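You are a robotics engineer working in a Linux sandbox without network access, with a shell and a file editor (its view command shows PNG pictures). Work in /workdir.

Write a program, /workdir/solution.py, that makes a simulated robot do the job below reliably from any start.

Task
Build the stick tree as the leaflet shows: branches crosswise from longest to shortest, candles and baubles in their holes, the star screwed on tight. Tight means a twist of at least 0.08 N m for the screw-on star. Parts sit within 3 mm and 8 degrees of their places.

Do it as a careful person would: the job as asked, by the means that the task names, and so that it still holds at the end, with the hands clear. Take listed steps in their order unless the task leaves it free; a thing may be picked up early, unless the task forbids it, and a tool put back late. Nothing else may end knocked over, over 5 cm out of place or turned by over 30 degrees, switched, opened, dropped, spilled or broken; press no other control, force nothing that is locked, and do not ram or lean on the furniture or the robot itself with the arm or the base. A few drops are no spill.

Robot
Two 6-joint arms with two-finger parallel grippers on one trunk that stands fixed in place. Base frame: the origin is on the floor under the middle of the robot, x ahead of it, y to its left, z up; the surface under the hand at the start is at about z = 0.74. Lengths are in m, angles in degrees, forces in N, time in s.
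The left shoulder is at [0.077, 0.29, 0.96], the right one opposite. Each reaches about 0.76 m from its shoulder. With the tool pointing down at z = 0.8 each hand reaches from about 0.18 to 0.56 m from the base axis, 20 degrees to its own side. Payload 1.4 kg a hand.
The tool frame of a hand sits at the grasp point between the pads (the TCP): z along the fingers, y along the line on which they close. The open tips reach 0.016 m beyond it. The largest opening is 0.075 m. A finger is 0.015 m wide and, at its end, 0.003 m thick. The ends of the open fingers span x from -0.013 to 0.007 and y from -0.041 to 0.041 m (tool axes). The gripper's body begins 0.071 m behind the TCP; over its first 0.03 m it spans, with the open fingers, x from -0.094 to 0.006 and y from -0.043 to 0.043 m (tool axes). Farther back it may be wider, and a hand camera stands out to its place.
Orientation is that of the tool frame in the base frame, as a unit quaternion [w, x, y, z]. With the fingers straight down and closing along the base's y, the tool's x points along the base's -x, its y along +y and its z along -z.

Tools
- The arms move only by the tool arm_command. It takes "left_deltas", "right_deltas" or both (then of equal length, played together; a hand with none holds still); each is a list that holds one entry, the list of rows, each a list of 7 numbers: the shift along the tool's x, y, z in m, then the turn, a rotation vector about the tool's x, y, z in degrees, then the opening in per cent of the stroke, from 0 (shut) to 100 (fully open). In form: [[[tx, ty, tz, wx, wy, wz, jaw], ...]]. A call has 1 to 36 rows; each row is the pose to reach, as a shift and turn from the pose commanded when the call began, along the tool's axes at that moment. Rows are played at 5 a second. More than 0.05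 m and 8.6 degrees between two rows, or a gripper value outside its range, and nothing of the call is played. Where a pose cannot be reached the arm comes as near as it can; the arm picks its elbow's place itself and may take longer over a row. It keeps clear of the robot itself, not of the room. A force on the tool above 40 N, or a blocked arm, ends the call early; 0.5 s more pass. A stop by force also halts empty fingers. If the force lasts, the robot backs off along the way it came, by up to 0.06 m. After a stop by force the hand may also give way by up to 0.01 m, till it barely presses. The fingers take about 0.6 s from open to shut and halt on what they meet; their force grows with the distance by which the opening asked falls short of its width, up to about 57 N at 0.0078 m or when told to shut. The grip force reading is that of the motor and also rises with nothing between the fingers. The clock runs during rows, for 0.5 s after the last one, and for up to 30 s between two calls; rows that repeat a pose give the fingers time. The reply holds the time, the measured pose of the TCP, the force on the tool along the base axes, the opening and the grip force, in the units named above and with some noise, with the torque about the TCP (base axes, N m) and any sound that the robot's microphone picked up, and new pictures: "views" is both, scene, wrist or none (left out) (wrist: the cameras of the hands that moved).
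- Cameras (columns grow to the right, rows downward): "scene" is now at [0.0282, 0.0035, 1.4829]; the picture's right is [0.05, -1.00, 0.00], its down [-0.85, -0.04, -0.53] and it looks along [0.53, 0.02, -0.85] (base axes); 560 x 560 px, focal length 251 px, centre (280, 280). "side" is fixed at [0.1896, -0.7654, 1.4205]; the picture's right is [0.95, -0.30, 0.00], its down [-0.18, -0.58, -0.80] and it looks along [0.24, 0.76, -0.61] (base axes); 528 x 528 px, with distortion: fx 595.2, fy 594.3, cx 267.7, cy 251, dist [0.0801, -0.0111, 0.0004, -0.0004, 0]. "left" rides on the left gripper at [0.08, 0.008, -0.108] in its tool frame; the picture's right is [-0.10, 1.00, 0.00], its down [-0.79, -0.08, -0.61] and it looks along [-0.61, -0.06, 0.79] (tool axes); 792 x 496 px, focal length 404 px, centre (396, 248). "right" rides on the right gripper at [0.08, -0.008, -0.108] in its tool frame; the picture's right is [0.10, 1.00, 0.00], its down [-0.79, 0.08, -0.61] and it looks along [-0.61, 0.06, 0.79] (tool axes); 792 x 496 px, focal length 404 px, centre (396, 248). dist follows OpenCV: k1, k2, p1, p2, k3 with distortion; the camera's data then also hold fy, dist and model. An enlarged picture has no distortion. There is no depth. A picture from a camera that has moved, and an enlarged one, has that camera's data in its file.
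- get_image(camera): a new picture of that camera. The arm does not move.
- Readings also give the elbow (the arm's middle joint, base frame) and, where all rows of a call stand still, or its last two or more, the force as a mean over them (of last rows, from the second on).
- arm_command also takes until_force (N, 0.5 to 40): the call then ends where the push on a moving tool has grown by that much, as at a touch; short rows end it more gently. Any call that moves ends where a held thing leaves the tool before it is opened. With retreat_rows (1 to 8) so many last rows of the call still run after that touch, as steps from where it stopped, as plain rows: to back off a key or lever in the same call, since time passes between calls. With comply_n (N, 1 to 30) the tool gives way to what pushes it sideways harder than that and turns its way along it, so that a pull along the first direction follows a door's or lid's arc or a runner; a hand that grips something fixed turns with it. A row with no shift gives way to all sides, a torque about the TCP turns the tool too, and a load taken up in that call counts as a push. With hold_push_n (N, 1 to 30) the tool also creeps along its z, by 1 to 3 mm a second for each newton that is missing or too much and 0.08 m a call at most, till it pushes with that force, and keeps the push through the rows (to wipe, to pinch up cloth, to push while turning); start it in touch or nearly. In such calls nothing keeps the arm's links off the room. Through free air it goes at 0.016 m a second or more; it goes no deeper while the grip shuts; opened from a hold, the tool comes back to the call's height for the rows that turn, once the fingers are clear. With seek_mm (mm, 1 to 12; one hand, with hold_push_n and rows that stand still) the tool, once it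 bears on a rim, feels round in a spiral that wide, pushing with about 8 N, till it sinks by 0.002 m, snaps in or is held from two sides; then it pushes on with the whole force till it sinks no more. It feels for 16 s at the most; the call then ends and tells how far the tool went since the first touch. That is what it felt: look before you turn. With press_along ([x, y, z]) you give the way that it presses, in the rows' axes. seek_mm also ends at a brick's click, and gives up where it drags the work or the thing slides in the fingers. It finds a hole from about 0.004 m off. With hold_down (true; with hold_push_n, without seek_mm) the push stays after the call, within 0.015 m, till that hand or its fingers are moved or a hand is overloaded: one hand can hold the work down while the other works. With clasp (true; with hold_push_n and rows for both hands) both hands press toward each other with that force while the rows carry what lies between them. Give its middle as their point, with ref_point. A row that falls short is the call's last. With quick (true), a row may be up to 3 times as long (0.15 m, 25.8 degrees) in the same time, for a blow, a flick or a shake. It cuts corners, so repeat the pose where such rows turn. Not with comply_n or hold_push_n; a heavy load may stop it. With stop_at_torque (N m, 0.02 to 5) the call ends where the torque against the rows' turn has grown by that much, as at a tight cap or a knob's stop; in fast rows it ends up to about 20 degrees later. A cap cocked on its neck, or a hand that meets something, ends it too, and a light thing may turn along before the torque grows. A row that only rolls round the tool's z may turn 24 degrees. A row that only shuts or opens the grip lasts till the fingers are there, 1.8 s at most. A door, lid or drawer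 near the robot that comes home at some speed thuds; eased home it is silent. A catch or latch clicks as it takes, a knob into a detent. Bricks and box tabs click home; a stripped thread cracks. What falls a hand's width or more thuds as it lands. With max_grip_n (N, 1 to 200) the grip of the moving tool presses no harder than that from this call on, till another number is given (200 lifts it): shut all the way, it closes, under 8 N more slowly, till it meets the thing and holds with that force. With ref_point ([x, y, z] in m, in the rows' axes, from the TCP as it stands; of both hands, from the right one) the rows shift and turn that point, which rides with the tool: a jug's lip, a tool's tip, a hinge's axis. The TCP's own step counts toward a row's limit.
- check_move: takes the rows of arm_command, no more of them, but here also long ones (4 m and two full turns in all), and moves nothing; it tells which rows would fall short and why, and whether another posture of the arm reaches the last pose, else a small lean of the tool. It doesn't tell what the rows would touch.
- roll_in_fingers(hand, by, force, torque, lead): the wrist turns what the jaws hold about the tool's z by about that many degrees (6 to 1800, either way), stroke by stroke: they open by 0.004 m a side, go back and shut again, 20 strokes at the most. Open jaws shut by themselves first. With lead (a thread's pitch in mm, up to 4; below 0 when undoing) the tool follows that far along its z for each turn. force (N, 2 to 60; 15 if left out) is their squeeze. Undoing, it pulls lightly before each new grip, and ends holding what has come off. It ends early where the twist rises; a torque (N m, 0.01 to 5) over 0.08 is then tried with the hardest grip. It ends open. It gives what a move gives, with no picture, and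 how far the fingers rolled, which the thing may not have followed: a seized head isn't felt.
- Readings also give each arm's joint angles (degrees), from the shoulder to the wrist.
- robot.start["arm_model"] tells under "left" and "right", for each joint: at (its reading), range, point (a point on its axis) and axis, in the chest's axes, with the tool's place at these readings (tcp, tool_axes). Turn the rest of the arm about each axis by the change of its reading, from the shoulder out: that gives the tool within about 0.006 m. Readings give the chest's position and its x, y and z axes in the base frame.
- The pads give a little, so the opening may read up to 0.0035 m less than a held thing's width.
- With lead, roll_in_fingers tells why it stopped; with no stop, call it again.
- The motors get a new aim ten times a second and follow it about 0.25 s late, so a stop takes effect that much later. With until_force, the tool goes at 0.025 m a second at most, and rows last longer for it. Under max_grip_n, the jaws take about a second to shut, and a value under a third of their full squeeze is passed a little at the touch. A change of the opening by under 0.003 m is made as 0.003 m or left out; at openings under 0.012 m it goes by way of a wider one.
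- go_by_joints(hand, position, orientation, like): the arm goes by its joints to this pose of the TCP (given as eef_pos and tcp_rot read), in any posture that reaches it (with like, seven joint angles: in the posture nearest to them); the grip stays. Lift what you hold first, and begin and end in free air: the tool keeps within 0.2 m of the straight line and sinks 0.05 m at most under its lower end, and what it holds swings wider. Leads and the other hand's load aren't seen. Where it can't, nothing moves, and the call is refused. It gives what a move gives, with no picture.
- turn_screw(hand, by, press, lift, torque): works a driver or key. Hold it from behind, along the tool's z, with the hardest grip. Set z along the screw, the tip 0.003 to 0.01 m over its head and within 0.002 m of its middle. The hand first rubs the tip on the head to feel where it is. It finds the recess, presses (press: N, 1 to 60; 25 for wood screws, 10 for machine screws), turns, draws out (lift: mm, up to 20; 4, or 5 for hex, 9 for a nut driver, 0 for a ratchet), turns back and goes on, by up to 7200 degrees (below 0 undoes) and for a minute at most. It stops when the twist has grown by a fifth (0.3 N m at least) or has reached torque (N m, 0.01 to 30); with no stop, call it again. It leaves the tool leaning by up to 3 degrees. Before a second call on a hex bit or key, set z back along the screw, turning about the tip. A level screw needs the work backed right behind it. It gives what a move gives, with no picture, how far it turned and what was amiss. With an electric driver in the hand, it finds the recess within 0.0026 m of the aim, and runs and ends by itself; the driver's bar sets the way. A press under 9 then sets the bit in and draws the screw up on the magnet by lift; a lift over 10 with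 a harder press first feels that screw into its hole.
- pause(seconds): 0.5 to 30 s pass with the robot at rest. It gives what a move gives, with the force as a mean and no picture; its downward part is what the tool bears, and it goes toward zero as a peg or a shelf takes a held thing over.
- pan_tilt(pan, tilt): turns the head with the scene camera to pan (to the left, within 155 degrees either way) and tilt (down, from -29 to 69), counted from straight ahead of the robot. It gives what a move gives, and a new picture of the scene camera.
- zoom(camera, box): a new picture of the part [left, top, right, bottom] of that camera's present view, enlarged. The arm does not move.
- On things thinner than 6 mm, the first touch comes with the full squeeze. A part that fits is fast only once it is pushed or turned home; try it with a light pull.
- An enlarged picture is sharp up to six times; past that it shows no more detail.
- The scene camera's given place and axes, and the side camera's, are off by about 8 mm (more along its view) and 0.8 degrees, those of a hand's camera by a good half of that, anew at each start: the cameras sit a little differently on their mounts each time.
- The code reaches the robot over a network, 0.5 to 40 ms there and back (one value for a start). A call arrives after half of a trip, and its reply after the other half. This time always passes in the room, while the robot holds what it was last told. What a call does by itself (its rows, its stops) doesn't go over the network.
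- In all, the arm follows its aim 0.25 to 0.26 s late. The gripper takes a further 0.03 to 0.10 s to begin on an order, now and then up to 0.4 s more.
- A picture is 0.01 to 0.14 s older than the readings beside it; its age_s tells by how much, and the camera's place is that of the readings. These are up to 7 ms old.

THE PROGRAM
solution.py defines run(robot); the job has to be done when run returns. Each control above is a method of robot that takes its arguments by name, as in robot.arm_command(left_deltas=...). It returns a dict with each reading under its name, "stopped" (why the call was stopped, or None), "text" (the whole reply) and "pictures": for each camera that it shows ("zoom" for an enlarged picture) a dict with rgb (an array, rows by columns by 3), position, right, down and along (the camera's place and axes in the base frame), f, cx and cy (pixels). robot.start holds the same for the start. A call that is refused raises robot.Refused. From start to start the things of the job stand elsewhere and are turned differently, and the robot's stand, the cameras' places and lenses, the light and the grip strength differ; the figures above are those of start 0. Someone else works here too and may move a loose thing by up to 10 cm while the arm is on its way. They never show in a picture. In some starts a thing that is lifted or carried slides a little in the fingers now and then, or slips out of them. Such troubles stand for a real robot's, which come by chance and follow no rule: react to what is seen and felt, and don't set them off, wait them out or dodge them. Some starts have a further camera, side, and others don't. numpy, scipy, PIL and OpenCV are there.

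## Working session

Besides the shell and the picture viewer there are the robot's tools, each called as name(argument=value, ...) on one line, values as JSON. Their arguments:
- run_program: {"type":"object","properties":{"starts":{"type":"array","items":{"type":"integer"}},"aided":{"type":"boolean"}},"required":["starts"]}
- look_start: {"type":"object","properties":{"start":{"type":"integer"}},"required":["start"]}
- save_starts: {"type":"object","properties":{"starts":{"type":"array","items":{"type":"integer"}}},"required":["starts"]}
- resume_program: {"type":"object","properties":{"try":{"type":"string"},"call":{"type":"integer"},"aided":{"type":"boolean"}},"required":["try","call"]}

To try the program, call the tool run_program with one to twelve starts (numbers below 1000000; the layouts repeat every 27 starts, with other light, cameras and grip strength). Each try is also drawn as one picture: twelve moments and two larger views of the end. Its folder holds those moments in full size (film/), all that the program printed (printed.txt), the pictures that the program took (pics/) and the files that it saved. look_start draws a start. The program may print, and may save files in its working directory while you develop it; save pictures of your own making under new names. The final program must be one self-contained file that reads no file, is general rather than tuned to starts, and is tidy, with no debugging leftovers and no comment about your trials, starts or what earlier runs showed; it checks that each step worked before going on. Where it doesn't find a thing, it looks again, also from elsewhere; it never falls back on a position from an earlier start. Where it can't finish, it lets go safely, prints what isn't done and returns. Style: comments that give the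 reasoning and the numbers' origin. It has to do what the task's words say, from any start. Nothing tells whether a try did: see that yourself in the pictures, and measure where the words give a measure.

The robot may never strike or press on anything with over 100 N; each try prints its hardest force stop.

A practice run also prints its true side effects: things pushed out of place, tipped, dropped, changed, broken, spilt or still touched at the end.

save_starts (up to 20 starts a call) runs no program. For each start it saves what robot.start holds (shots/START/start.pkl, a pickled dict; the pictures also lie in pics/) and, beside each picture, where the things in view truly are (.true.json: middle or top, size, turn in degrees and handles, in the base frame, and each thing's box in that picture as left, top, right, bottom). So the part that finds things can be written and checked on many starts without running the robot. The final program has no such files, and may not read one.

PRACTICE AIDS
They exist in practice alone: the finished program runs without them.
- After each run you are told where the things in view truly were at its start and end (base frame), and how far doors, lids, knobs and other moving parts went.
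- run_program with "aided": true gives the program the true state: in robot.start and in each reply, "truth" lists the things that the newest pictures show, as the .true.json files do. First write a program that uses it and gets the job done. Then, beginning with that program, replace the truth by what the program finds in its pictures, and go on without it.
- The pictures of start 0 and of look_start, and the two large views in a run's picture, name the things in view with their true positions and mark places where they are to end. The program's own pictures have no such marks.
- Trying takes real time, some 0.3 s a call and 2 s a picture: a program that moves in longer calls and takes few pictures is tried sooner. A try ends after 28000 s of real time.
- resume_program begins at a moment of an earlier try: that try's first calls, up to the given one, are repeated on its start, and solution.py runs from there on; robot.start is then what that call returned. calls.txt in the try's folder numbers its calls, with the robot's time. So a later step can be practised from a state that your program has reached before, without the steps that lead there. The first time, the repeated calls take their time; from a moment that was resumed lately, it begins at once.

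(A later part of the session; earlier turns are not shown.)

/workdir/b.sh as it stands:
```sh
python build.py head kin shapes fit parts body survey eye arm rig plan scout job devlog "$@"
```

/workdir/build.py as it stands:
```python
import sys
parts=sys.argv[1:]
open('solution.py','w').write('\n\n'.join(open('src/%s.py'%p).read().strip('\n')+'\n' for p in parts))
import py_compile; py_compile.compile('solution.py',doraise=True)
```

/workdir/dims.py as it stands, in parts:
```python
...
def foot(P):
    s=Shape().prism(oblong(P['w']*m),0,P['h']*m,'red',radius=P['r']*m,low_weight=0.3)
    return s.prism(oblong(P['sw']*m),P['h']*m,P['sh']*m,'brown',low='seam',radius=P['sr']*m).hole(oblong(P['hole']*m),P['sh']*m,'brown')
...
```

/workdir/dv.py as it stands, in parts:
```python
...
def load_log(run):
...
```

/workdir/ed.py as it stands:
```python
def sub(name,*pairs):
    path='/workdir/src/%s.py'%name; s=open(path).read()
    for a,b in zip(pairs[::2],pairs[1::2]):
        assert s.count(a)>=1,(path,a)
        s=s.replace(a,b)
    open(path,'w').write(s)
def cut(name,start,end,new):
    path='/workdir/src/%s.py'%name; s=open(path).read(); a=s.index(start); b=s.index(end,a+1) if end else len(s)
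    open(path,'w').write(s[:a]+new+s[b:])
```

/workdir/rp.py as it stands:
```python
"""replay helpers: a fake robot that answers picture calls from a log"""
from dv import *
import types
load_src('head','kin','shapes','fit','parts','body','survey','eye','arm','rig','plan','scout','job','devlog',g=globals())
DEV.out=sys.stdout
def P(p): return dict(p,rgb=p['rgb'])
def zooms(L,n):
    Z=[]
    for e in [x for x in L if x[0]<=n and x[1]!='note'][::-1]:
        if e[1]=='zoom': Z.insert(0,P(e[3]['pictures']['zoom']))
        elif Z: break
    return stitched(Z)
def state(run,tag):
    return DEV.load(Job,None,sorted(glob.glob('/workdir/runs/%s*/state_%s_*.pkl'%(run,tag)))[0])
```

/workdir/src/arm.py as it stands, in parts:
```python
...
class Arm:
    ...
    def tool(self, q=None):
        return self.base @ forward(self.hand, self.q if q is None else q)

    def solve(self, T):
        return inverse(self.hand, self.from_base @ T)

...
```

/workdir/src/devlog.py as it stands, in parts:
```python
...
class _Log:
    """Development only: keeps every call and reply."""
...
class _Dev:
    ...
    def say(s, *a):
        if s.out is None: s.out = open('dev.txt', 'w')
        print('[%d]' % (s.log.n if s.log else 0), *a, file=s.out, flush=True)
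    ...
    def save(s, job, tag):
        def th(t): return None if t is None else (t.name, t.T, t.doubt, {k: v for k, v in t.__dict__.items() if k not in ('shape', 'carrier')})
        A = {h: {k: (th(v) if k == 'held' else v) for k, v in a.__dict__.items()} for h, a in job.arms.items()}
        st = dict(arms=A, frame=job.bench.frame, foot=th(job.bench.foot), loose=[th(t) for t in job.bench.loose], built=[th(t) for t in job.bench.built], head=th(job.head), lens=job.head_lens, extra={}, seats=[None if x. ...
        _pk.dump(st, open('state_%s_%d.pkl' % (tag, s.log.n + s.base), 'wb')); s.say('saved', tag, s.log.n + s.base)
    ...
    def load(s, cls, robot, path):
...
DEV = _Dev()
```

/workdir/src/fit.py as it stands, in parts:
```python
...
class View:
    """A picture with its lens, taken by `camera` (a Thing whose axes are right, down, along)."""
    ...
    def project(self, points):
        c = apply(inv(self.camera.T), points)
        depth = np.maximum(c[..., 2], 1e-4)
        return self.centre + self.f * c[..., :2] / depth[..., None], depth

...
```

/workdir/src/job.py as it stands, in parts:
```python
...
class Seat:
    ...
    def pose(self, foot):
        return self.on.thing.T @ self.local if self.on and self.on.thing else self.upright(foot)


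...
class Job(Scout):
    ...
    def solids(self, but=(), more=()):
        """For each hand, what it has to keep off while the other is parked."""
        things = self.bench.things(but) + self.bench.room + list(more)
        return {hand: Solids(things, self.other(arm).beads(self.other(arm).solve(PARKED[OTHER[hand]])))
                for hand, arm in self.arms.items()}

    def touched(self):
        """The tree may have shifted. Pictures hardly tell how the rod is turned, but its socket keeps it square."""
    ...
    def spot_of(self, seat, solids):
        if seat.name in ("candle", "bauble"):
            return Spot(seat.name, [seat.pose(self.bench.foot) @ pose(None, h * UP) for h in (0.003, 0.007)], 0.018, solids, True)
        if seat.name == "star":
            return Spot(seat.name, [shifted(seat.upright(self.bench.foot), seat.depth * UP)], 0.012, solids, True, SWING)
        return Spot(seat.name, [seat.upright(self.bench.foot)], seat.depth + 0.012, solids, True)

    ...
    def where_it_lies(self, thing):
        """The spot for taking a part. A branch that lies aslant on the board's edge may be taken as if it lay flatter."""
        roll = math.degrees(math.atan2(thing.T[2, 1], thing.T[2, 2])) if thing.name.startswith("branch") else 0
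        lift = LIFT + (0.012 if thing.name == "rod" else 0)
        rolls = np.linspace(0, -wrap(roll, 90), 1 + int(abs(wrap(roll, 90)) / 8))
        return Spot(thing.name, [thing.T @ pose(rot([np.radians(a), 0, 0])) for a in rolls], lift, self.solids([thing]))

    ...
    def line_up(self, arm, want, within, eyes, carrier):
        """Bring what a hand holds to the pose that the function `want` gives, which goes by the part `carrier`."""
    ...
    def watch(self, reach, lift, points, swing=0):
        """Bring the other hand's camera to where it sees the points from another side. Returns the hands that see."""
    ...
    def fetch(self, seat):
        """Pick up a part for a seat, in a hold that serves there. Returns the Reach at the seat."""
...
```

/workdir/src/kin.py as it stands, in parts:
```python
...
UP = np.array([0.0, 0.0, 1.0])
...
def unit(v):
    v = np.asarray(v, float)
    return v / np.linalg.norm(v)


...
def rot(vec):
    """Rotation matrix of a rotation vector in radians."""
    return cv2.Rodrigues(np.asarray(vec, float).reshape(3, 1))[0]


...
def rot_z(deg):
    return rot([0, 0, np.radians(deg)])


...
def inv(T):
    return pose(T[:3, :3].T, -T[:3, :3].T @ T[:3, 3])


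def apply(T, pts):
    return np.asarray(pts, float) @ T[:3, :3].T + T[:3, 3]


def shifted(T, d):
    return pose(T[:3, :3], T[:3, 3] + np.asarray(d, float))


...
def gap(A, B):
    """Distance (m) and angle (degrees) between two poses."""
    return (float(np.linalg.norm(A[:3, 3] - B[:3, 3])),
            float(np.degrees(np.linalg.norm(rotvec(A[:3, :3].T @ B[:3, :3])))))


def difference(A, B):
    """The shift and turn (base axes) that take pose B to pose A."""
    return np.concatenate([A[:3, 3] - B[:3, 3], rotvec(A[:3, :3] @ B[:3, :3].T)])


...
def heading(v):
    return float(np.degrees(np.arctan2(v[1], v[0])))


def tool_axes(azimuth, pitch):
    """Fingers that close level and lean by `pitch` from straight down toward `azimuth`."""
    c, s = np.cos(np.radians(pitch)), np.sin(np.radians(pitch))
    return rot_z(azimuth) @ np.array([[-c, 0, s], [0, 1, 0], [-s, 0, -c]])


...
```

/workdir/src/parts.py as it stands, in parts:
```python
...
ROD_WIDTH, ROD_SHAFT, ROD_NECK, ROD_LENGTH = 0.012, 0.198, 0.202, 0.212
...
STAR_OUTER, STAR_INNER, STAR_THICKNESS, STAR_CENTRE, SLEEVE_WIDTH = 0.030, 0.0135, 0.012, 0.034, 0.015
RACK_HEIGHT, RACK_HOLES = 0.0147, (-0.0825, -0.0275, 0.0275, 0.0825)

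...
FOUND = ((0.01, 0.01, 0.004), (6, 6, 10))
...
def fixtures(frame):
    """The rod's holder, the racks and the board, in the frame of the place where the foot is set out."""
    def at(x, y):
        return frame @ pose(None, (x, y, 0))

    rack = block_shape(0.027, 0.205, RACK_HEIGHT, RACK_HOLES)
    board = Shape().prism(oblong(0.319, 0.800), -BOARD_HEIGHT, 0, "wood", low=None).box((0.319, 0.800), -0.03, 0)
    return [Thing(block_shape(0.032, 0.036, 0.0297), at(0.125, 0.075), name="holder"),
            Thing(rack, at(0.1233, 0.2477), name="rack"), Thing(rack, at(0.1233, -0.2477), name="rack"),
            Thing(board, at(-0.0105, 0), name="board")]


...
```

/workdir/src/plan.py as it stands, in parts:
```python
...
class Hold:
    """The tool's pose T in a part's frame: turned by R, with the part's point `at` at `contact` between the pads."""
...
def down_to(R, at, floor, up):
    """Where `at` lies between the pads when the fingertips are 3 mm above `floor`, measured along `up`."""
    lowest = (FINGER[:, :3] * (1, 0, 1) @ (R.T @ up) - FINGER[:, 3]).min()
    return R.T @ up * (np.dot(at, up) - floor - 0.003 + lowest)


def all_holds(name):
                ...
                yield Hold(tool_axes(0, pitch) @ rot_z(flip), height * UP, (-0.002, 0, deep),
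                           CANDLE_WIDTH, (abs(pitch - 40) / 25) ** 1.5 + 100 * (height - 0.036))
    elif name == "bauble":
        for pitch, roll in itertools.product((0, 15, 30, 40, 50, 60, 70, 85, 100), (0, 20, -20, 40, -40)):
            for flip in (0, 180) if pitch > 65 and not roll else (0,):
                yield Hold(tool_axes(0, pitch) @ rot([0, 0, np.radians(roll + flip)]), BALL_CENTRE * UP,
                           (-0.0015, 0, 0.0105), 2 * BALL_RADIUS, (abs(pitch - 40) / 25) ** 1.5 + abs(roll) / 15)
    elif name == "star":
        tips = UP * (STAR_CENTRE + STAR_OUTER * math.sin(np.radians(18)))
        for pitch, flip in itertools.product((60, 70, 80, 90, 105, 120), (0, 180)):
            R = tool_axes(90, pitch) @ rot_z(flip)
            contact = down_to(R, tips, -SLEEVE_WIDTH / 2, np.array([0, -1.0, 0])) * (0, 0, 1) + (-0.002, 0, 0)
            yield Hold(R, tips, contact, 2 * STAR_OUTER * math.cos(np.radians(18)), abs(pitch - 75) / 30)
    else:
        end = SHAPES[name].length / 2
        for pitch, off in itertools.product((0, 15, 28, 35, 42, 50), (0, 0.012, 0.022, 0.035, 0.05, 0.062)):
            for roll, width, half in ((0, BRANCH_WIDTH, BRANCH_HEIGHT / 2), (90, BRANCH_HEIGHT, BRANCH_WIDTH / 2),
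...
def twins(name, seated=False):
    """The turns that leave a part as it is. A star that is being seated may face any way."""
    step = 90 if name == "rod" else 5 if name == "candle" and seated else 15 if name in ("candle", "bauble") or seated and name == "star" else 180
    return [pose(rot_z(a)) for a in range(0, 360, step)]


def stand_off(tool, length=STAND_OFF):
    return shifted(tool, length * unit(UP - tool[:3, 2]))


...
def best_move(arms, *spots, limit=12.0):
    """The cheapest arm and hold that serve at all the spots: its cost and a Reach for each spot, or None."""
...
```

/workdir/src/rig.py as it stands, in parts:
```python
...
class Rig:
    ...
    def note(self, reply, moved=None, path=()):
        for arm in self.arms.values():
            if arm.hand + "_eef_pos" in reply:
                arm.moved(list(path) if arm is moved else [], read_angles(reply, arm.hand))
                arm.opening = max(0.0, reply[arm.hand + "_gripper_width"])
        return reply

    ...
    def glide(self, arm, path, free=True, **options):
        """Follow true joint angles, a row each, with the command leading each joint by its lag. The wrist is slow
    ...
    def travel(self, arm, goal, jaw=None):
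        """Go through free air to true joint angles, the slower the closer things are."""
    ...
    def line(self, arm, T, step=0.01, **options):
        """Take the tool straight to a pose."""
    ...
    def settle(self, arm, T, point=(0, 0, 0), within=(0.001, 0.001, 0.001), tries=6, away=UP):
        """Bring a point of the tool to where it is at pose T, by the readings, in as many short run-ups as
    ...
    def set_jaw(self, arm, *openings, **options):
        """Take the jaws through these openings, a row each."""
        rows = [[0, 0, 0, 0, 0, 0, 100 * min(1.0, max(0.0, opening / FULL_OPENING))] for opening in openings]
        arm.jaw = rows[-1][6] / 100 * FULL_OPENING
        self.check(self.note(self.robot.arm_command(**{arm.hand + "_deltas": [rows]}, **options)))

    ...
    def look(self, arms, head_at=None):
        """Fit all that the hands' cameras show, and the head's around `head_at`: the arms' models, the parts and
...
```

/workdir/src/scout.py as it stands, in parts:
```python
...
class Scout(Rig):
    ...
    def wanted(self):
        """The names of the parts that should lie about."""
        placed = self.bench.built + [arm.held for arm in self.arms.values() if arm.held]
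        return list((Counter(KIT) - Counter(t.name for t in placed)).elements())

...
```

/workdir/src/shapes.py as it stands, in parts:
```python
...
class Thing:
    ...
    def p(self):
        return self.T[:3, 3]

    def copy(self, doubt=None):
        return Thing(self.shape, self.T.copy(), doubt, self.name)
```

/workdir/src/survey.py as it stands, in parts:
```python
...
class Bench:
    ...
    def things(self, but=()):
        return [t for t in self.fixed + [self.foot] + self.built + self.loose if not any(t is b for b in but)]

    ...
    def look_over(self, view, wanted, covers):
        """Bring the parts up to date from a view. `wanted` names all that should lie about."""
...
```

View /workdir/tmp/a.png

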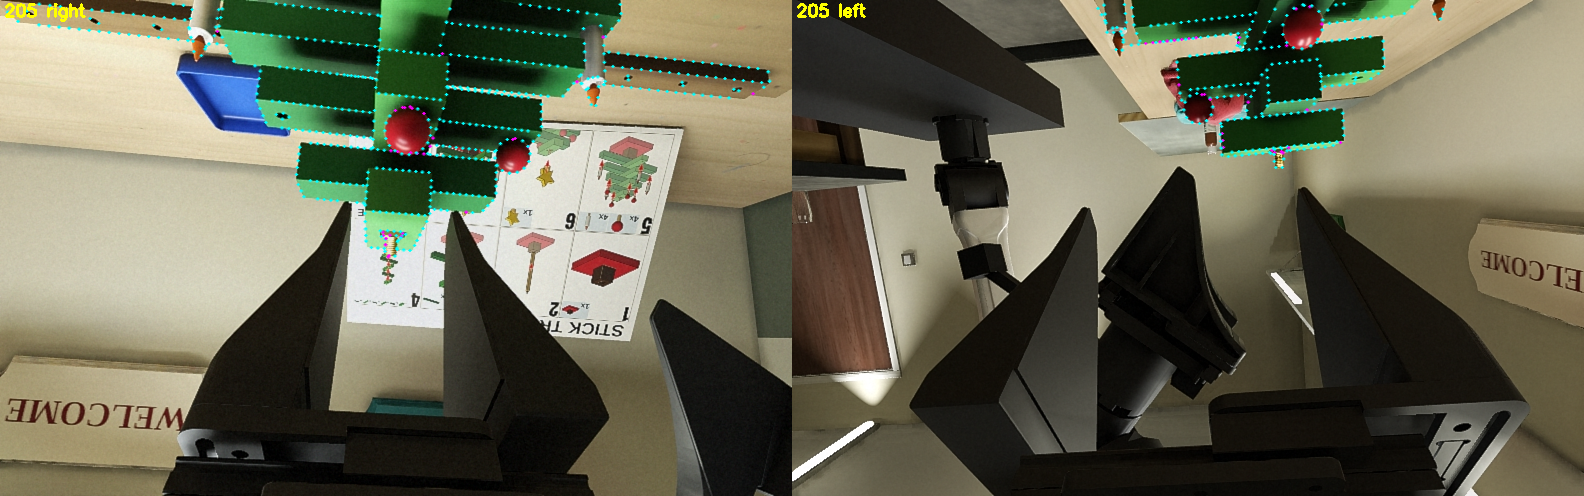

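```bash
cd /workdir; export OMP_NUM_THREADS=1; cat > t41.py <<'E'
from rp import *
import time
job=state('017','seat14'); L=load_log('017')
view=View(zooms(L,210),job.head.copy())
job.bench.look_over(view,job.wanted(),[])
print([(t.name,t.p.round(3),t.T[:3,2].round(2),t.score) for t in job.bench.loose])
seat=job.seats[17]; things=[t for t in job.bench.loose if t.name=='star']
goal=job.spot_of(seat,job.solids(things)); t0=time.time(); m=best_move(job.arms.values(),goal)
print(m[0],m[1].arm.hand,(m[1].T@m[1].hold.T)[:3,2],time.time()-t0)
for t in things:
    m=best_move(job.arms.values(),goal,job.where_it_lies(t)); print(m and (m[0],m[1].arm.hand,(m[1].T@m[1].hold.T)[:3,2]))
    m=best_move(job.arms.values(),job.where_it_lies(t)); print(m and (m[0],m[1].arm.hand,(m[1].T@m[1].hold.T)[:3,2]))
uv=view.project(things[0].p[None])[0][0].astype(int)
cv2.imwrite('tmp/a.png',cv2.resize(view.rgb[max(0,uv[1]-150):uv[1]+150,uv[0]-250:uv[0]+200,::-1],None,fx=2,fy=2))
E
python3 t41.py
```

```text
[('bauble', array([ 0.438, -0.115,  0.748]), array([-0.05,  0.01,  1.  ]), 0.0), ('bauble', array([0.524, 0.029, 0.749]), array([-0.01, -0.01,  1.  ]), 0.0), ('star', array([ 0.606, -0.109,  0.755]), array([-1.  ,  0.03, -0.02]), 0.8882790006314225)]
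1.795960184063302 left [ 0.8661 -0.0014 -0.4999] 0.04949665069580078
None
None
```

View /workdir/tmp/a.png

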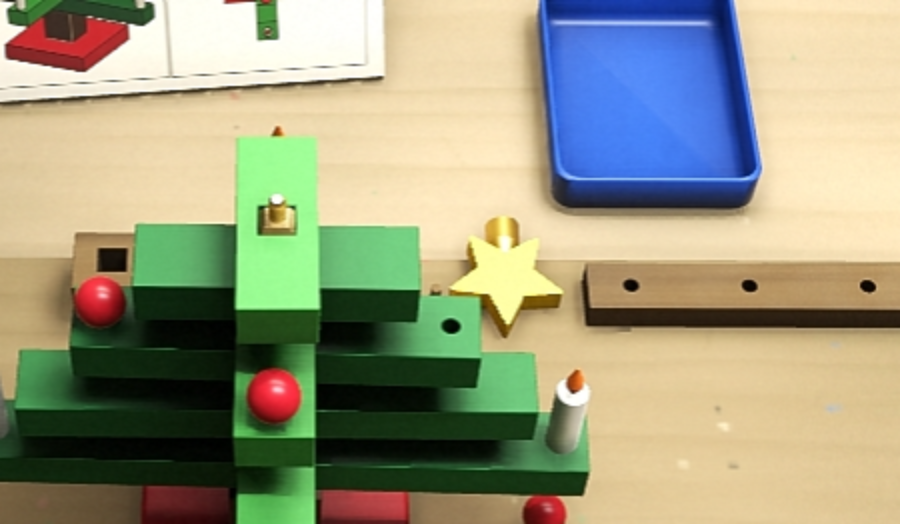

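```bash
cd /workdir; export OMP_NUM_THREADS=1; cat > t41.py <<'E'
from rp import *
import time
job=DEV.load(Job,None,'runs/015_start18/state_tree_364.pkl')
print([(t.name,t.p.round(3),t.T[:3,2].round(2),t.score) for t in job.bench.loose], job.bench.foot.p)
seat=job.seats[17]; things=[t for t in job.bench.loose if t.name=='star']
goal=job.spot_of(seat,job.solids(things)); t0=time.time(); m=best_move(job.arms.values(),goal)
print(m[0],m[1].arm.hand,(m[1].T@m[1].hold.T)[:3,2],time.time()-t0)
for t in things:
    m=best_move(job.arms.values(),goal,job.where_it_lies(t)); print(m and (m[0],m[1].arm.hand,(m[1].T@m[1].hold.T)[:3,2]))
    m=best_move(job.arms.values(),job.where_it_lies(t)); print(m and (m[0],m[1].arm.hand,(m[1].T@m[1].hold.T)[:3,2]))
E
python3 t41.py; cat t30.py; ls runs | tr '\n' ' '
```

```text
[('star', array([ 0.476, -0.35 ,  0.757]), array([ 0.92, -0.39, -0.04]), 0.0), ('bauble', array([ 0.604, -0.186,  0.749]), array([-0.01, -0.01,  1.  ]), 0.9824119210243225), ('bauble', array([0.443, 0.079, 0.749]), array([-0.02, -0.01,  1.  ]), 0.8576882130959455), ('bauble', array([ 0.353, -0.404,  0.749]), array([-0.01,  0.01,  1.  ]), 0.0), ('candle', array([ 0.615, -0.221,  0.751]), array([0., 0., 1.]), 0.8779803419113159), ('candle', array([ 0.615, -0.276,  0.751]), array([-0.  , -0.01,  1.  ]), 0.9942355581692287), ('candle', array([0.616, 0.11 , 0.75 ]), array([0., 0., 1.]), 0.0), ('candle', array([0.615, 0.165, 0.752]), array([0., 0., 1.]), 0.0), ('bauble', array([0.721, 0.014, 0.74 ]), array([-0.  ,  0.02,  1.  ]), 0.7975514985938236)] [ 0.4917 -0.0555  0.7491]
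1.590325156691588 right [ 0.2419  0.908  -0.342 ] 0.04685473442077637
None
None
from rp import *
run=sys.argv[1]; L=load_log(run); job=state(run,'awake')
for t in job.bench.loose: print(t.name,t.p.round(3),'z axis',t.T[:3,2].round(2),round(heading(t.T[:,0])))
job.bench.loose=[]; view=View(zooms(L,10),job.head.copy())
covers=[Cover(a.beads(a.solve(PARKED[a.hand])),0.002) for a in job.arms.values()]+job.bench.room[1:]
for g in job.bench.guesses(view,'branch',[n for n in KIT if n.startswith('br')],covers):
    if g:
        for t in g: 
            b,s=best_fit([view],[t],job.bench.things()+covers,0.004,4); print('  ',b.name,b.p.round(3),b.T[:3,2].round(2),'%.2f'%s)
    print('-')
003_start0 004_start0 005_start0 006_start0 006_start1 006_start2 006_start4 007_start11 007_start19 007_start23 007_start9 008_start0 009_start0 010_start0 010_start18 011_start0 012_start0 013_start0 013_start18 013_start4 013_start9 014_start0 014_start18 014_start4 014_start9 015_start0 015_start12 015_start18 015_start4 016_start12 017_start12 
```

```bash
cd /workdir; export OMP_NUM_THREADS=1; python3 - <<'E'
from ed import *
cut('plan','''        tips = UP * (STAR_CENTRE''','''    else:
        end =''','''        # Across two tips, or by the sleeve. Only the level pair of tips serves on the tree, the others for moving it.
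        for pitch, turn in itertools.product((60, 70, 80, 90, 105, 120), (None, 0, 72, -72, 144, -144)):
            about = rot([0, np.radians(turn or 0), 0])
            at = 0.003 * UP if turn is None else STAR_CENTRE * UP + about[:, 2] * STAR_OUTER * math.sin(np.radians(18))
            for flip in (0, 180):
                R = about @ tool_axes(90, pitch) @ rot_z(flip)
                contact = down_to(R, at, -STAR_THICKNESS / 2, np.array([0, -1.0, 0])) * (0, 0, 1) + (-0.002, 0, 0)
                yield Hold(R, at, contact, SLEEVE_WIDTH if turn is None else STAR_SPAN, abs(pitch - 70) / 30 + 2 * (turn != 0))
''')
sub('parts','RACK_HEIGHT, RACK_HOLES','STAR_SPAN = 2 * STAR_OUTER * math.cos(math.radians(18))  # from tip to tip\nRACK_HEIGHT, RACK_HOLES')
E
sed -i 's/^job=DEV.load.*/job=DEV.load(Job,None,"runs\/015_start18\/state_tree_364.pkl"); print(len(holds("star")))/' t41.py; python3 t41.py | tail -n +1 | cut -c1-200; grep -n "RACK_HEIGHT, RACK" src/*.py
```

```text
src/parts.py:15:RACK_HEIGHT, RACK_HOLES = 0.0147, (-0.0825, -0.0275, 0.0275, 0.0825)
src/parts.py:118:RACK_HEIGHT, RACK_HOLES)Traceback (most recent call last):
  File "/workdir/t41.py", line 1, in <module>
    from rp import *
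  File "/workdir/rp.py", line 4, in <module>
    load_src('head','kin','shapes','fit','parts','body','survey','eye','arm','rig','plan','scout','job','devlog',g=globals())
    ~~~~~~~~^^^^^^^^^^^^^^^^^^^^^^^^^^^^^^^^^^^^^^^^^^^^^^^^^^^^^^^^^^^^^^^^^^^^^^^^^^^^^^^^^^^^^^^^^^^^^^^^^^^^^^^^^^^^^^^^^
  File "/workdir/dv.py", line 4, in load_src
    for n in names: exec(compile(open('/workdir/src/%s.py' % n).read(), n + '.py', 'exec'), g)
                         ~~~~~~~^^^^^^^^^^^^^^^^^^^^^^^^^^^^^^^^^^^^^^^^^^^^^^^^^^^^^^^^^^
  File "parts.py", line 117
    rack = block_shape(0.027, 0.205, STAR_SPAN = 2 * STAR_OUTER * math.cos(math.radians(18))  # from tip to tip
                                                 ^^^^^^^^^^^^^^^^^^^^^^^^^^^^^^^^^^^^^^^^^^^^^^^^^^^^^^^^^^^^^^
SyntaxError: invalid syntax. Perhaps you forgot a comma?
```

```bash
cd /workdir; export OMP_NUM_THREADS=1; python3 - <<'E'
from ed import *
sub('parts','0.205, STAR_SPAN = 2 * STAR_OUTER * math.cos(math.radians(18))  # from tip to tip\nRACK_HEIGHT','0.205, RACK_HEIGHT')
s=open('ed.py').read().replace("assert s.count(a)>=1,(path,a)","assert s.count(a)==1 or (s.count(a) and many),(path,a,s.count(a))").replace("def sub(name,*pairs):","def sub(name,*pairs,many=False):")
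open('ed.py','w').write(s)
E
python3 t41.py | cut -c1-200
```

```text
72
[('star', array([ 0.476, -0.35 ,  0.757]), array([ 0.92, -0.39, -0.04]), 0.0), ('bauble', array([ 0.604, -0.186,  0.749]), array([-0.01, -0.01,  1.  ]), 0.9824119210243225), ('bauble', array([0.443, 0
1.4305080082147537 right [ 0.2419  0.908  -0.342 ] 0.04500246047973633
(6.312508804744546, 'right', array([0.2574, 0.9663, 0.    ]))
(3.861072453464849, 'right', array([-0.0295,  0.0455, -0.9985]))
```

```bash
cd /workdir; export OMP_NUM_THREADS=1; cat > src/x7.py <<'E'
def report(job, arm, star, tag, reply=None):
    rod, foot, top = job.seats[0].thing, job.bench.foot, job.seats[8].thing
    rel = apply(star.T, (0, 0, 0)) - apply(rod.T, ROD_NECK * UP)
    DEV.say(tag, 'star rel', (rel * 1000).round(2), 'yaw %.1f' % heading(star.T[:, 0]), 'tilt', np.degrees(star.T[:2, 2]).round(1), 'sc %.2f %d rod %.2f %d' % (star.score, star.seen, rod.score, rod.seen),
            'above top %.2f' % (1000 * (star.p - top.p)[2] - 10), 'top yaw %.1f foot yaw %.1f' % (heading(top.T[:, 0]), heading(foot.T[:, 0])), 'top off', ((top.p - foot.p)[:2] * 1000).round(1),
            reply and (reply[arm.hand + '_ft_force'], reply[arm.hand + '_wrist_torque'], reply['stopped']))

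def run(robot):
    robot = DEV.log = _Log(robot)
    job = DEV.load(Job, robot, '/workdir/runs/015_start18/state_tree_364.pkl')
    seat = job.seats[17]
    place = job.fetch(seat)
    arm, star, rod = place.arm, place.arm.held, seat.on.thing
    def over(height, turn=0):
        return pose(rot_z(-turn) @ place.T[:3, :3], apply(rod.T, ROD_NECK * UP) + height * UP)
    job.travel(arm, arm.solve(over(seat.depth + 0.012) @ inv(arm.grip)))
    eyes = job.watch(place, 0.02, [over(seat.depth + h)[:3, 3] for h in (-0.006, 0.002, 0.02)], SWING), None
    job.line_up(arm, lambda: over(seat.depth + 0.0035), (0.0006, 0.0006, 0.0015), eyes, rod)
    report(job, arm, star, 'lined up')
    DEV.save(job, 'starhover')
    for h in (-0.003, -0.006):
        r = job.line(arm, over(seat.depth + h) @ inv(arm.grip), free=False)
        job.touched(); job.look(*eyes)
        report(job, arm, star, 'lowered %s' % h, r)
    height = (star.p - apply(rod.T, ROD_NECK * UP))[2]
    for a in (0, 30, 60):
        path = [arm.solve(over(height - 0.003, a + b) @ inv(arm.grip)) for b in (2, 7, 15, 23, 28, 30)]
        r = job.glide(arm, path, free=False)
        job.touched(); job.look(*eyes)
        report(job, arm, star, 'turned %s' % (a + 30), r)
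    DEV.save(job, 'turned')
    r = job.line(arm, shifted(arm.tool(), 0.004 * UP), 0.002, free=False)
    job.touched(); job.look(*eyes)
    report(job, arm, star, 'pulled', r)
E
sh b.sh x7
```

```text
(no output)
```

resume_program(try="015_start18", call=364, aided=true)

```text
start 18: the program crashed; ended at 582 s after 13 calls; force stops 0; side effects: none; picture: runs/018_start18/film.png
truly, at the start (base frame, m): square trunk rod middle [0.624, 0.025, 0.855], turned -90.0 degrees; tree branch middle [0.499, 0.212, 0.759], turned -90.0 degrees; tree branch middle [0.559, -0.312, 0.759], turned -90.0 degrees; tree branch middle [0.439, -0.312, 0.759], turned -90.0 degrees; tree branch middle [0.559, 0.212, 0.759], turned -90.0 degrees; tree branch middle [0.36, 0.05, 0.759], turned 131.0 degrees; tree branch middle [0.331, -0.172, 0.759], turned 123.0 degrees; tree branch middle [0.346, -0.295, 0.759], turned 7.0 degrees; tree branch middle [0.388, 0.176, 0.759], turned -57.0 degrees; wooden candle middle [0.622, 0.115, 0.783], turned -90.0 degrees; wooden candle middle [0.622, -0.215, 0.783], turned -90.0 degrees; wooden candle middle [0.622, 0.17, 0.783], turned -90.0 degrees; wooden candle middle [0.622, -0.27, 0.783], turned -90.0 degrees; wooden bauble middle [0.45, 0.085, 0.764], turned -122.0 degrees; wooden bauble middle [0.611, -0.18, 0.764], turned 83.0 degrees; wooden bauble middle [0.418, 0.322, 0.764], turned 50.0 degrees
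truly, at the end (base frame, m): square trunk rod middle [0.499, -0.05, 0.875], turned -90.0 degrees; tree branch middle [0.499, -0.05, 0.819], turned -90.0 degrees; tree branch middle [0.499, -0.05, 0.839], turned 0.0 degrees; tree branch middle [0.498, -0.05, 0.859], turned 90.0 degrees; tree branch middle [0.498, -0.051, 0.879], turned 0.0 degrees; tree branch middle [0.498, -0.051, 0.899], turned 90.0 degrees; tree branch middle [0.498, -0.051, 0.919], turned -180.0 degrees; tree branch middle [0.498, -0.051, 0.939], turned 90.0 degrees; tree branch middle [0.498, -0.051, 0.959], turned 0.0 degrees; wooden candle middle [0.622, 0.115, 0.783], turned -90.0 degrees; wooden candle middle [0.622, -0.215, 0.783], turned -90.0 degrees; wooden candle middle [0.622, 0.17, 0.783], turned -90.0 degrees; wooden candle middle [0.622, -0.27, 0.783], turned -90.0 degrees; wooden bauble middle [0.45, 0.085, 0.764], turned -122.0 degrees; wooden bauble middle [0.611, -0.18, 0.764], turned 83.0 degrees; wooden bauble middle [0.418, 0.322, 0.764], turned 50.0 degrees
Traceback (most recent call last):
  File "solution.py", line 2199, in run
    place = job.fetch(seat)
  File "solution.py", line 2021, in fetch
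    self.pick(thing, take)
    ~~~~~~~~~^^^^^^^^^^^^^
  File "solution.py", line 1954, in pick
    raise Trouble(f"the fingers missed the {thing.name}")
<run_path>.Trouble: the fingers missed the star
```

```bash
cd /workdir; export OMP_NUM_THREADS=1; cat runs/018_start18/dev.txt; tail -n 8 runs/018_start18/calls.txt | cut -c1-200; python3 lk.py 018 1 2 $(grep "pick star" runs/018_start18/dev.txt | sed 's/^\[\([0-9]*\)\].*/\1/')
```

```text
[0] fetch star right cost 6.3 play 0.008 0.008
[1] travel right 9 rows, miss [-0.8  1.1 -0.8] [ 0.11 -0.25 -0.64 -0.45  0.08  0.14] None
[2] pick star score 0.87 seen 69 moved 0.0011 0.8
[4] pick star score 0.85 seen 61 moved 0.0007 0.8
[5]    settle [-0.8  0.8 -6.4] back [-0.4  1.2  0.4]
[6]    settle [ 1.7 -0.1 -3.3] back 
[7]    settle [ 2.6 -0.5 -2.1] back 
[8]    settle [ 1.4 -0.3 -2.1] back 
[9]    settle [-1.6 -0.1 -1.4] back 
[10]    settle [-2.1 -0.   0.9] back 
[11]    settle [-1.7 -0.4  1.2] back 
[11] at grip [-1.7 -0.4  1.2] opening 0.0304 asked 0.031
[12] gripped 0.0 0.015
370 571.4 s arm_command
371 572.9 s arm_command
372 574.5 s arm_command
373 576.0 s arm_command
374 577.5 s arm_command
375 579.1 s arm_command
376 581.2 s arm_command
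377 582.3 s arm_command
```

View /workdir/tmp/a.png

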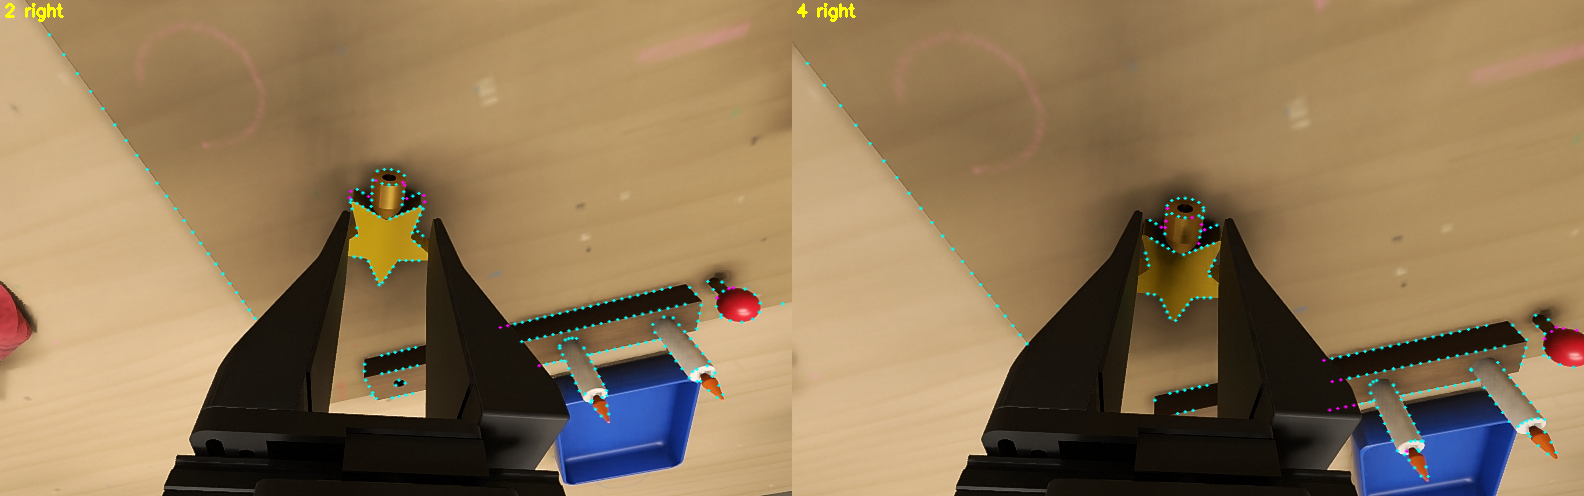

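```bash
cd /workdir; python3 -c "
import cv2
im=cv2.imread('runs/018_start18/film.png'); cv2.imwrite('tmp/a.png',cv2.resize(im[600:,640:],None,fx=1.6,fy=1.6))"; export OMP_NUM_THREADS=1; python3 - <<'E'
from dv import *
L=load_log('018')
for e in L:
    if e[1]=='arm_command' and e[0]>=9: r=e[3]; print(e[0],r['right_eef_pos'],r['right_ft_force'],r['right_gripper_width'],r['right_finger_force'],[l for l in r['text'].split('\n') if 'sound' in l or 'heard' in l])
E
```

```text
9 [0.486, -0.3466, 0.7705] [-5.7, 1.7, 1.4] 0.0304 0.1 []
10 [0.4864, -0.3466, 0.7682] [-5.7, 1.4, 2.1] 0.0304 0.1 []
11 [0.486, -0.3462, 0.7679] [-5.9, 1.1, 0.8] 0.0304 0.0 []
12 [0.4877, -0.3464, 0.7704] [-1.5, 0.6, 0.8] 0.0 38.5 []
13 [0.4889, -0.3467, 0.7703] [0.1, 0.2, 1.2] 0.0309 0.1 []
```

View /workdir/tmp/a.png

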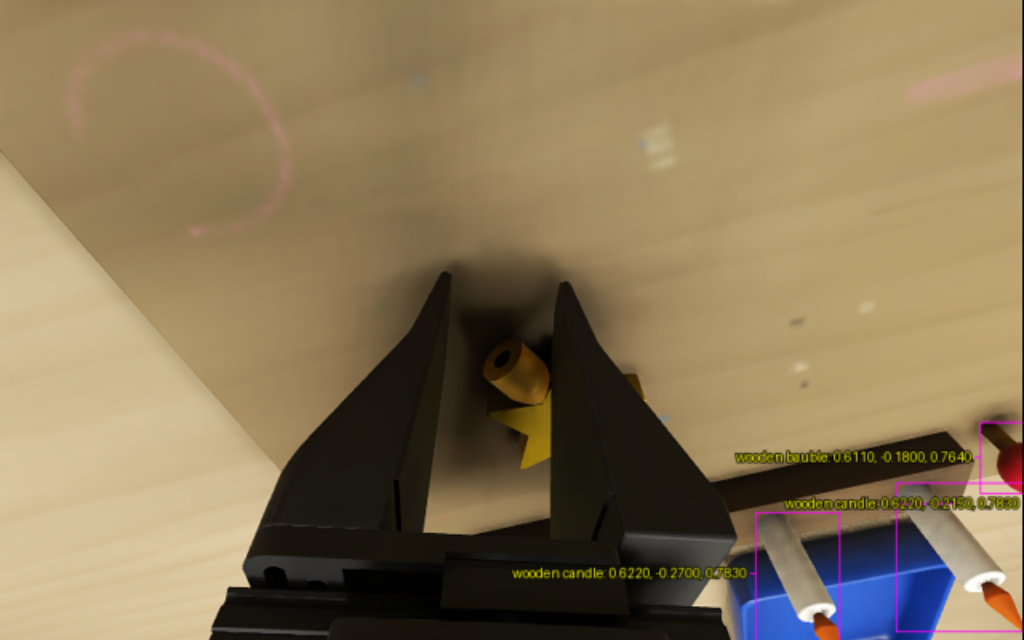

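```bash
cd /workdir; export OMP_NUM_THREADS=1; python3 - <<'E'
from ed import *
cut('plan','''        # Across two tips, or by''','''    else:
        end =''','''        # It is taken across two tips. Only the level pair serves on the tree; the others are for moving it.
        for pitch, turn, flip in itertools.product((60, 70, 80, 90, 105, 120), (0, 72, -72, 144, -144), (0, 180)):
            about = rot([0, np.radians(turn), 0])
            R = about @ tool_axes(90, pitch) @ rot_z(flip)
            at = STAR_CENTRE * UP + about[:, 2] * STAR_OUTER * math.sin(np.radians(18))
            contact = down_to(R, at, -STAR_THICKNESS / 2, np.array([0, -1.0, 0])) * (0, 0, 1) + (-0.002, 0, 0)
            yield Hold(R, at, contact, STAR_SPAN, abs(pitch - 70) / 30 + 2 * (turn != 0))
''')
E
python3 t41.py | tail -n 3; sh b.sh x7
```

```text
1.4305080082147537 right [ 0.2419  0.908  -0.342 ] 0.05112743377685547
(6.962999314611282, 'right', array([0.2574, 0.9663, 0.    ]))
(4.196541291872482, 'right', array([ 0.0606, -0.1036, -0.9928]))
```

resume_program(try="015_start18", call=364, aided=true)

```text
start 18: the program crashed; ended at 576 s after 8 calls; force stops 0; side effects: none; picture: runs/019_start18/film.png
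truly, at the start (base frame, m): square trunk rod middle [0.624, 0.025, 0.855], turned -90.0 degrees; tree branch middle [0.499, 0.212, 0.759], turned -90.0 degrees; tree branch middle [0.559, -0.312, 0.759], turned -90.0 degrees; tree branch middle [0.439, -0.312, 0.759], turned -90.0 degrees; tree branch middle [0.559, 0.212, 0.759], turned -90.0 degrees; tree branch middle [0.36, 0.05, 0.759], turned 131.0 degrees; tree branch middle [0.331, -0.172, 0.759], turned 123.0 degrees; tree branch middle [0.346, -0.295, 0.759], turned 7.0 degrees; tree branch middle [0.388, 0.176, 0.759], turned -57.0 degrees; wooden candle middle [0.622, 0.115, 0.783], turned -90.0 degrees; wooden candle middle [0.622, -0.215, 0.783], turned -90.0 degrees; wooden candle middle [0.622, 0.17, 0.783], turned -90.0 degrees; wooden candle middle [0.622, -0.27, 0.783], turned -90.0 degrees; wooden bauble middle [0.45, 0.085, 0.764], turned -122.0 degrees; wooden bauble middle [0.611, -0.18, 0.764], turned 83.0 degrees; wooden bauble middle [0.418, 0.322, 0.764], turned 50.0 degrees
truly, at the end (base frame, m): square trunk rod middle [0.499, -0.05, 0.875], turned -90.0 degrees; tree branch middle [0.499, -0.05, 0.819], turned -90.0 degrees; tree branch middle [0.499, -0.05, 0.839], turned 0.0 degrees; tree branch middle [0.498, -0.05, 0.859], turned 90.0 degrees; tree branch middle [0.498, -0.051, 0.879], turned 0.0 degrees; tree branch middle [0.498, -0.051, 0.899], turned 90.0 degrees; tree branch middle [0.498, -0.051, 0.919], turned -180.0 degrees; tree branch middle [0.498, -0.051, 0.939], turned 90.0 degrees; tree branch middle [0.498, -0.051, 0.959], turned 0.0 degrees; wooden candle middle [0.622, 0.115, 0.783], turned -90.0 degrees; wooden candle middle [0.622, -0.215, 0.783],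 turned -90.0 degrees; wooden candle middle [0.622, 0.17, 0.783], turned -90.0 degrees; wooden candle middle [0.622, -0.27, 0.783], turned -90.0 degrees; wooden bauble middle [0.45, 0.085, 0.764], turned -122.0 degrees; wooden bauble middle [0.611, -0.18, 0.764], turned 83.0 degrees; wooden bauble middle [0.418, 0.322, 0.764], turned 50.0 degrees
Traceback (most recent call last):
  File "solution.py", line 2198, in run
    place = job.fetch(seat)
  File "solution.py", line 2020, in fetch
    self.pick(thing, take)
    ~~~~~~~~~^^^^^^^^^^^^^
  File "solution.py", line 1957, in pick
    self.line(arm, shifted(arm.tool(), reach.lift * UP), 0.007)
    ~~~~~~~~~^^^^^^^^^^^^^^^^^^^^^^^^^^^^^^^^^^^^^^^^^^^^^^^^^^
  File "solution.py", line 1444, in line
    return self.glide(arm, path, **options)
           ~~~~~~~~~~^^^^^^^^^^^^^^^^^^^^^^
  File "solution.py", line 1401, in glide
    reply = self.play(arm, aims + 2 * aims[-1:], **options)
  File "solution.py", line 1376, in play
    self.check(reply)
    ~~~~~~~~~~^^^^^^^
  File "solution.py", line 1387, in check
    raise Trouble(f"the {name} slipped out of the fingers")
<run_path>.Trouble: the star slipped out of the fingers
```

```bash
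cd /workdir; cat runs/019_start18/dev.txt; python3 -c "
import cv2
im=cv2.imread('runs/019_start18/film.png'); cv2.imwrite('tmp/a.png',cv2.resize(im[600:,640:],None,fx=1.6,fy=1.6))"; export OMP_NUM_THREADS=1; python3 - <<'E'
from dv import *
L=load_log('019')
for e in L:
    if e[1]=='arm_command' and e[0]>=5: r=e[3]; print(e[0],r['right_eef_pos'],r['right_ft_force'],r['right_gripper_width'],r['right_finger_force'],r['stopped'])
print(r['text'][:600])
E
```

```text
[0] fetch star right cost 7.0 play 0.008 0.008
[1] travel right 10 rows, miss [-0.1  0.2 -0.7] [-0.01 -0.08 -0.32 -0.31  0.08 -0.03] None
[2] pick star score 0.92 seen 97 moved 0.0016 0.9
[4] pick star score 0.85 seen 113 moved 0.0015 0.7
[5]    settle [-1.   1.2 -6.1] back [ 0.7 -0.9  0.2]
[6]    settle [ 0.1 -0.2 -0.5] back 
[6] at grip [ 0.1 -0.2 -0.5] opening 0.075 asked 0.07306339097770921
[7] gripped 0.0536 0.05706339097770921
5 [0.5104, -0.3501, 0.774] [0.5, -1.3, 0.7] 0.075 0.1 None
6 [0.5101, -0.3486, 0.7701] [5.9, -1.5, -1.4] 0.075 0.1 None
7 [0.5097, -0.3487, 0.7698] [2.2, -0.3, -0.1] 0.0536 52.5 None
8 [0.5092, -0.3491, 0.8041] [-0.2, 0.9, 0.3] 0.0 38.5 stopped in row 7 (right hand): the held thing left the tool; the commanded pose is now the measured one
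time_s: 576.2
left_eef_pos: [0.2692, 0.4194, 1.001]
left_tcp_rot: [-0.02, 0.016, 1.0, -0.012]
left_ft_force: [1.1, 0.9, 0.4]
left_mean force: [2.98, 0.57, 1.04]
left_wrist_torque: [0.02, 0.01, 0.01]
left_gripper_width: 0.0442
left_finger_force: 0.0
left_joint angles: [-25.1, 4.0, 0.0, 96.1, 82.5, 89.8, -26.9]
left_elbow: [0.0951, 0.3162, 1.2231]
right_eef_pos: [0.5092, -0.3491, 0.8041]
right_tcp_rot: [-0.003, 0.492, 0.87, 0.02]
right_ft_force: [-0.2, 0.9, 0.3]
right_mean force: [-0.68, -0.24, -2.02]
right_wrist_torque: [0.04, -0.01, 0.01]
right_gripper_width: 0.0
right_finger_force: 38.5
right
```

View /workdir/tmp/a.png

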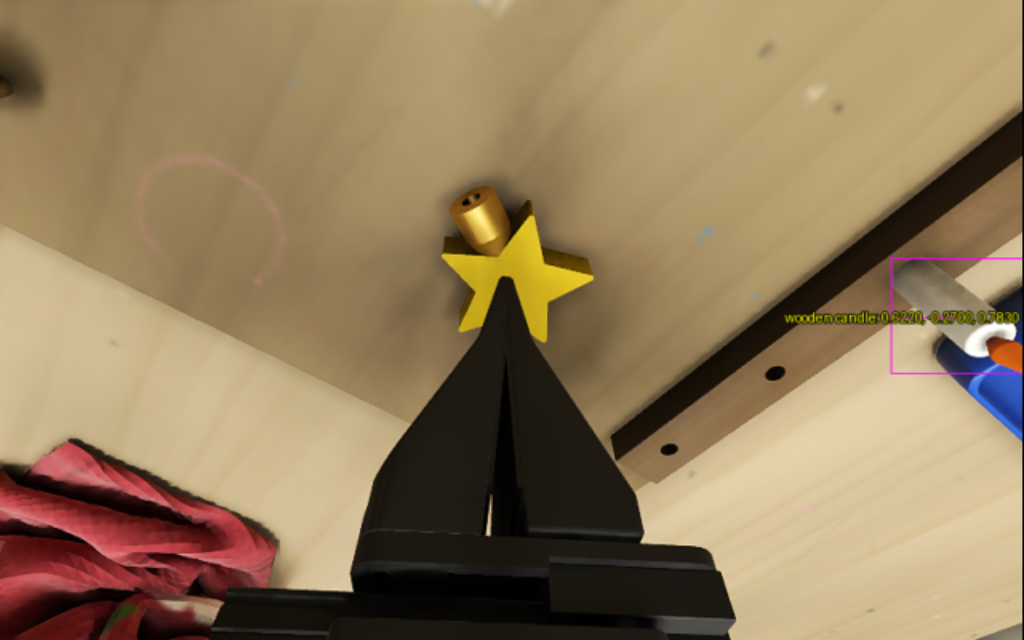

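```bash
cd /workdir; export OMP_NUM_THREADS=1; cat > src/x8.py <<'E'
def run(robot):
    robot = DEV.log = _Log(robot)
    job = DEV.load(Job, robot, '/workdir/runs/015_start18/state_tree_364.pkl')
    star = [t for t in job.bench.loose if t.name == 'star'][0]
    seat = job.seats[17]
    _, place, reach = best_move(job.arms.values(), job.spot_of(seat, job.solids([star])), job.where_it_lies(star))
    arm, hold, thing = reach.arm, reach.hold, star
    thing.T, thing.doubt = min((thing.T @ turn for turn in twins(thing.name)), key=lambda T: gap(T, reach.T)[1]), FOUND
    grasp = inv(thing.T) @ reach.T @ hold.T
    job.travel(arm, arm.solve(stand_off(thing.T @ grasp)), reach.opening)
    for length in (0.018, 0.005):
        job.look([arm])
        job.line(arm, stand_off(thing.T @ grasp, length), 0.008)
    job.settle(arm, thing.T @ grasp, (0, 0, 0.008), (0.0015,) * 3, away=unit(UP - (thing.T @ grasp)[:3, 2]))
    def rep(tag):
        star.doubt = ((0.004,) * 3, (8, 8, 8))
        job.look([arm])
        DEV.say(tag, 'opening', arm.opening, 'score %.2f' % star.score, 'in tool', (difference(inv(arm.tool()) @ star.T, inv(grasp)) * [1000, 1000, 1000, 57, 57, 57]).round(1))
    rep('open')
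    DEV.save(job, 'atstar')
    job.set_jaw(arm, 0.06, 0.06); rep('60')
    job.set_jaw(arm, 0, 0, 0, max_grip_n=8); rep('8N')
    job.note(robot.pause(seconds=4)); rep('8N later')
    job.line(arm, shifted(arm.tool(), 0.01 * UP), 0.004); rep('lifted')
    job.note(robot.pause(seconds=4)); rep('later')
    job.set_jaw(arm, 0, 0, 0, max_grip_n=20); rep('20N')
    job.note(robot.pause(seconds=4)); rep('later')
    job.set_jaw(arm, 0, 0, 0, max_grip_n=200); rep('full')
    job.note(robot.pause(seconds=1)); rep('later')
E
sh b.sh x8
```

```text
(no output)
```

resume_program(try="015_start18", call=364, aided=false)

```text
start 18: the program ran to its end; ended at 594 s after 25 calls; force stops 0; side effects: tree star is still touched; picture: runs/020_start18/film.png
truly, at the start (base frame, m): square trunk rod middle [0.624, 0.025, 0.855], turned -90.0 degrees; tree branch middle [0.499, 0.212, 0.759], turned -90.0 degrees; tree branch middle [0.559, -0.312, 0.759], turned -90.0 degrees; tree branch middle [0.439, -0.312, 0.759], turned -90.0 degrees; tree branch middle [0.559, 0.212, 0.759], turned -90.0 degrees; tree branch middle [0.36, 0.05, 0.759], turned 131.0 degrees; tree branch middle [0.331, -0.172, 0.759], turned 123.0 degrees; tree branch middle [0.346, -0.295, 0.759], turned 7.0 degrees; tree branch middle [0.388, 0.176, 0.759], turned -57.0 degrees; wooden candle middle [0.622, 0.115, 0.783], turned -90.0 degrees; wooden candle middle [0.622, -0.215, 0.783], turned -90.0 degrees; wooden candle middle [0.622, 0.17, 0.783], turned -90.0 degrees; wooden candle middle [0.622, -0.27, 0.783], turned -90.0 degrees; wooden bauble middle [0.45, 0.085, 0.764], turned -122.0 degrees; wooden bauble middle [0.611, -0.18, 0.764], turned 83.0 degrees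; wooden bauble middle [0.418, 0.322, 0.764], turned 50.0 degrees
truly, at the end (base frame, m): square trunk rod middle [0.499, -0.05, 0.875], turned -90.0 degrees; tree branch middle [0.499, -0.05, 0.819], turned -90.0 degrees; tree branch middle [0.499, -0.05, 0.839], turned 0.0 degrees; tree branch middle [0.498, -0.05, 0.859], turned 90.0 degrees; tree branch middle [0.498, -0.051, 0.879], turned 0.0 degrees; tree branch middle [0.498, -0.051, 0.899], turned 90.0 degrees; tree branch middle [0.498, -0.051, 0.919], turned -180.0 degrees; tree branch middle [0.498, -0.051, 0.939], turned 90.0 degrees; tree branch middle [0.498, -0.051, 0.959], turned 0.0 degrees; wooden candle middle [0.622, 0.115, 0.783], turned -90.0 degrees; wooden candle middle [0.622, -0.215, 0.783], turned -90.0 degrees; wooden candle middle [0.622, 0.17, 0.783], turned -90.0 degrees; wooden candle middle [0.622, -0.27, 0.783], turned -90.0 degrees; wooden bauble middle [0.45, 0.085, 0.764], turned -122.0 degrees; wooden bauble middle [0.611, -0.18, 0.764], turned 83.0 degrees; wooden bauble middle [0.418, 0.322, 0.764], turned 50.0 degrees
```

```bash
cd /workdir; export OMP_NUM_THREADS=1; grep -v held runs/020_start18/dev.txt; python3 lk.py 020 2 3 r7:0:270,120,550,340 r11:0:270,120,550,340 r15:0:270,120,550,340  r19:0:270,120,550,340 r23:0:270,120,550,340 r25:0:270,120,550,340
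```

```text
[1] travel right 10 rows, miss [-0.4  0.2 -0.8] [ 0.01 -0.06 -0.31 -0.24 -0.02 -0.11] None
[5]    settle [-0.6  1.3 -5.7] back [ 0.7 -0.9  0.2]
[6]    settle [ 0.5 -0.1 -0.2] back 
[7] open opening 0.075 score 0.84 in tool [-0.2  0.4  0.1 -0.2 -0.1 -0.1]
[7] saved atstar 371
[9] 60 opening 0.06 score 0.81 in tool [-0.4  0.  -0.1 -0.4 -0.   0.1]
[11] 8N opening 0.0544 score 0.86 in tool [ 0.1 -0.  -0.6 -0.4  0.4  0. ]
[13] 8N later opening 0.0544 score 0.86 in tool [ 0.1  0.  -0.6 -0.4  0.5  0. ]
[15] lifted opening 0.0544 score 0.84 in tool [-0.2  0.3 -0.2 -0.5  0.3 -0. ]
[17] later opening 0.0544 score 0.86 in tool [ 0.1  0.4 -0.5 -0.6  0.6 -0.1]
[19] 20N opening 0.0541 score 0.86 in tool [-0.1  0.3 -0.3 -0.6  0.4 -0.2]
[21] later opening 0.0541 score 0.88 in tool [-0.   0.3 -0.3 -0.6  0.4 -0.1]
[23] full opening 0.0537 score 0.88 in tool [ 0.   0.3 -0.4 -0.5  0.5 -0.2]
[25] later opening 0.0537 score 0.87 in tool [ 0.   0.3 -0.3 -0.6  0.5 -0.2]
```

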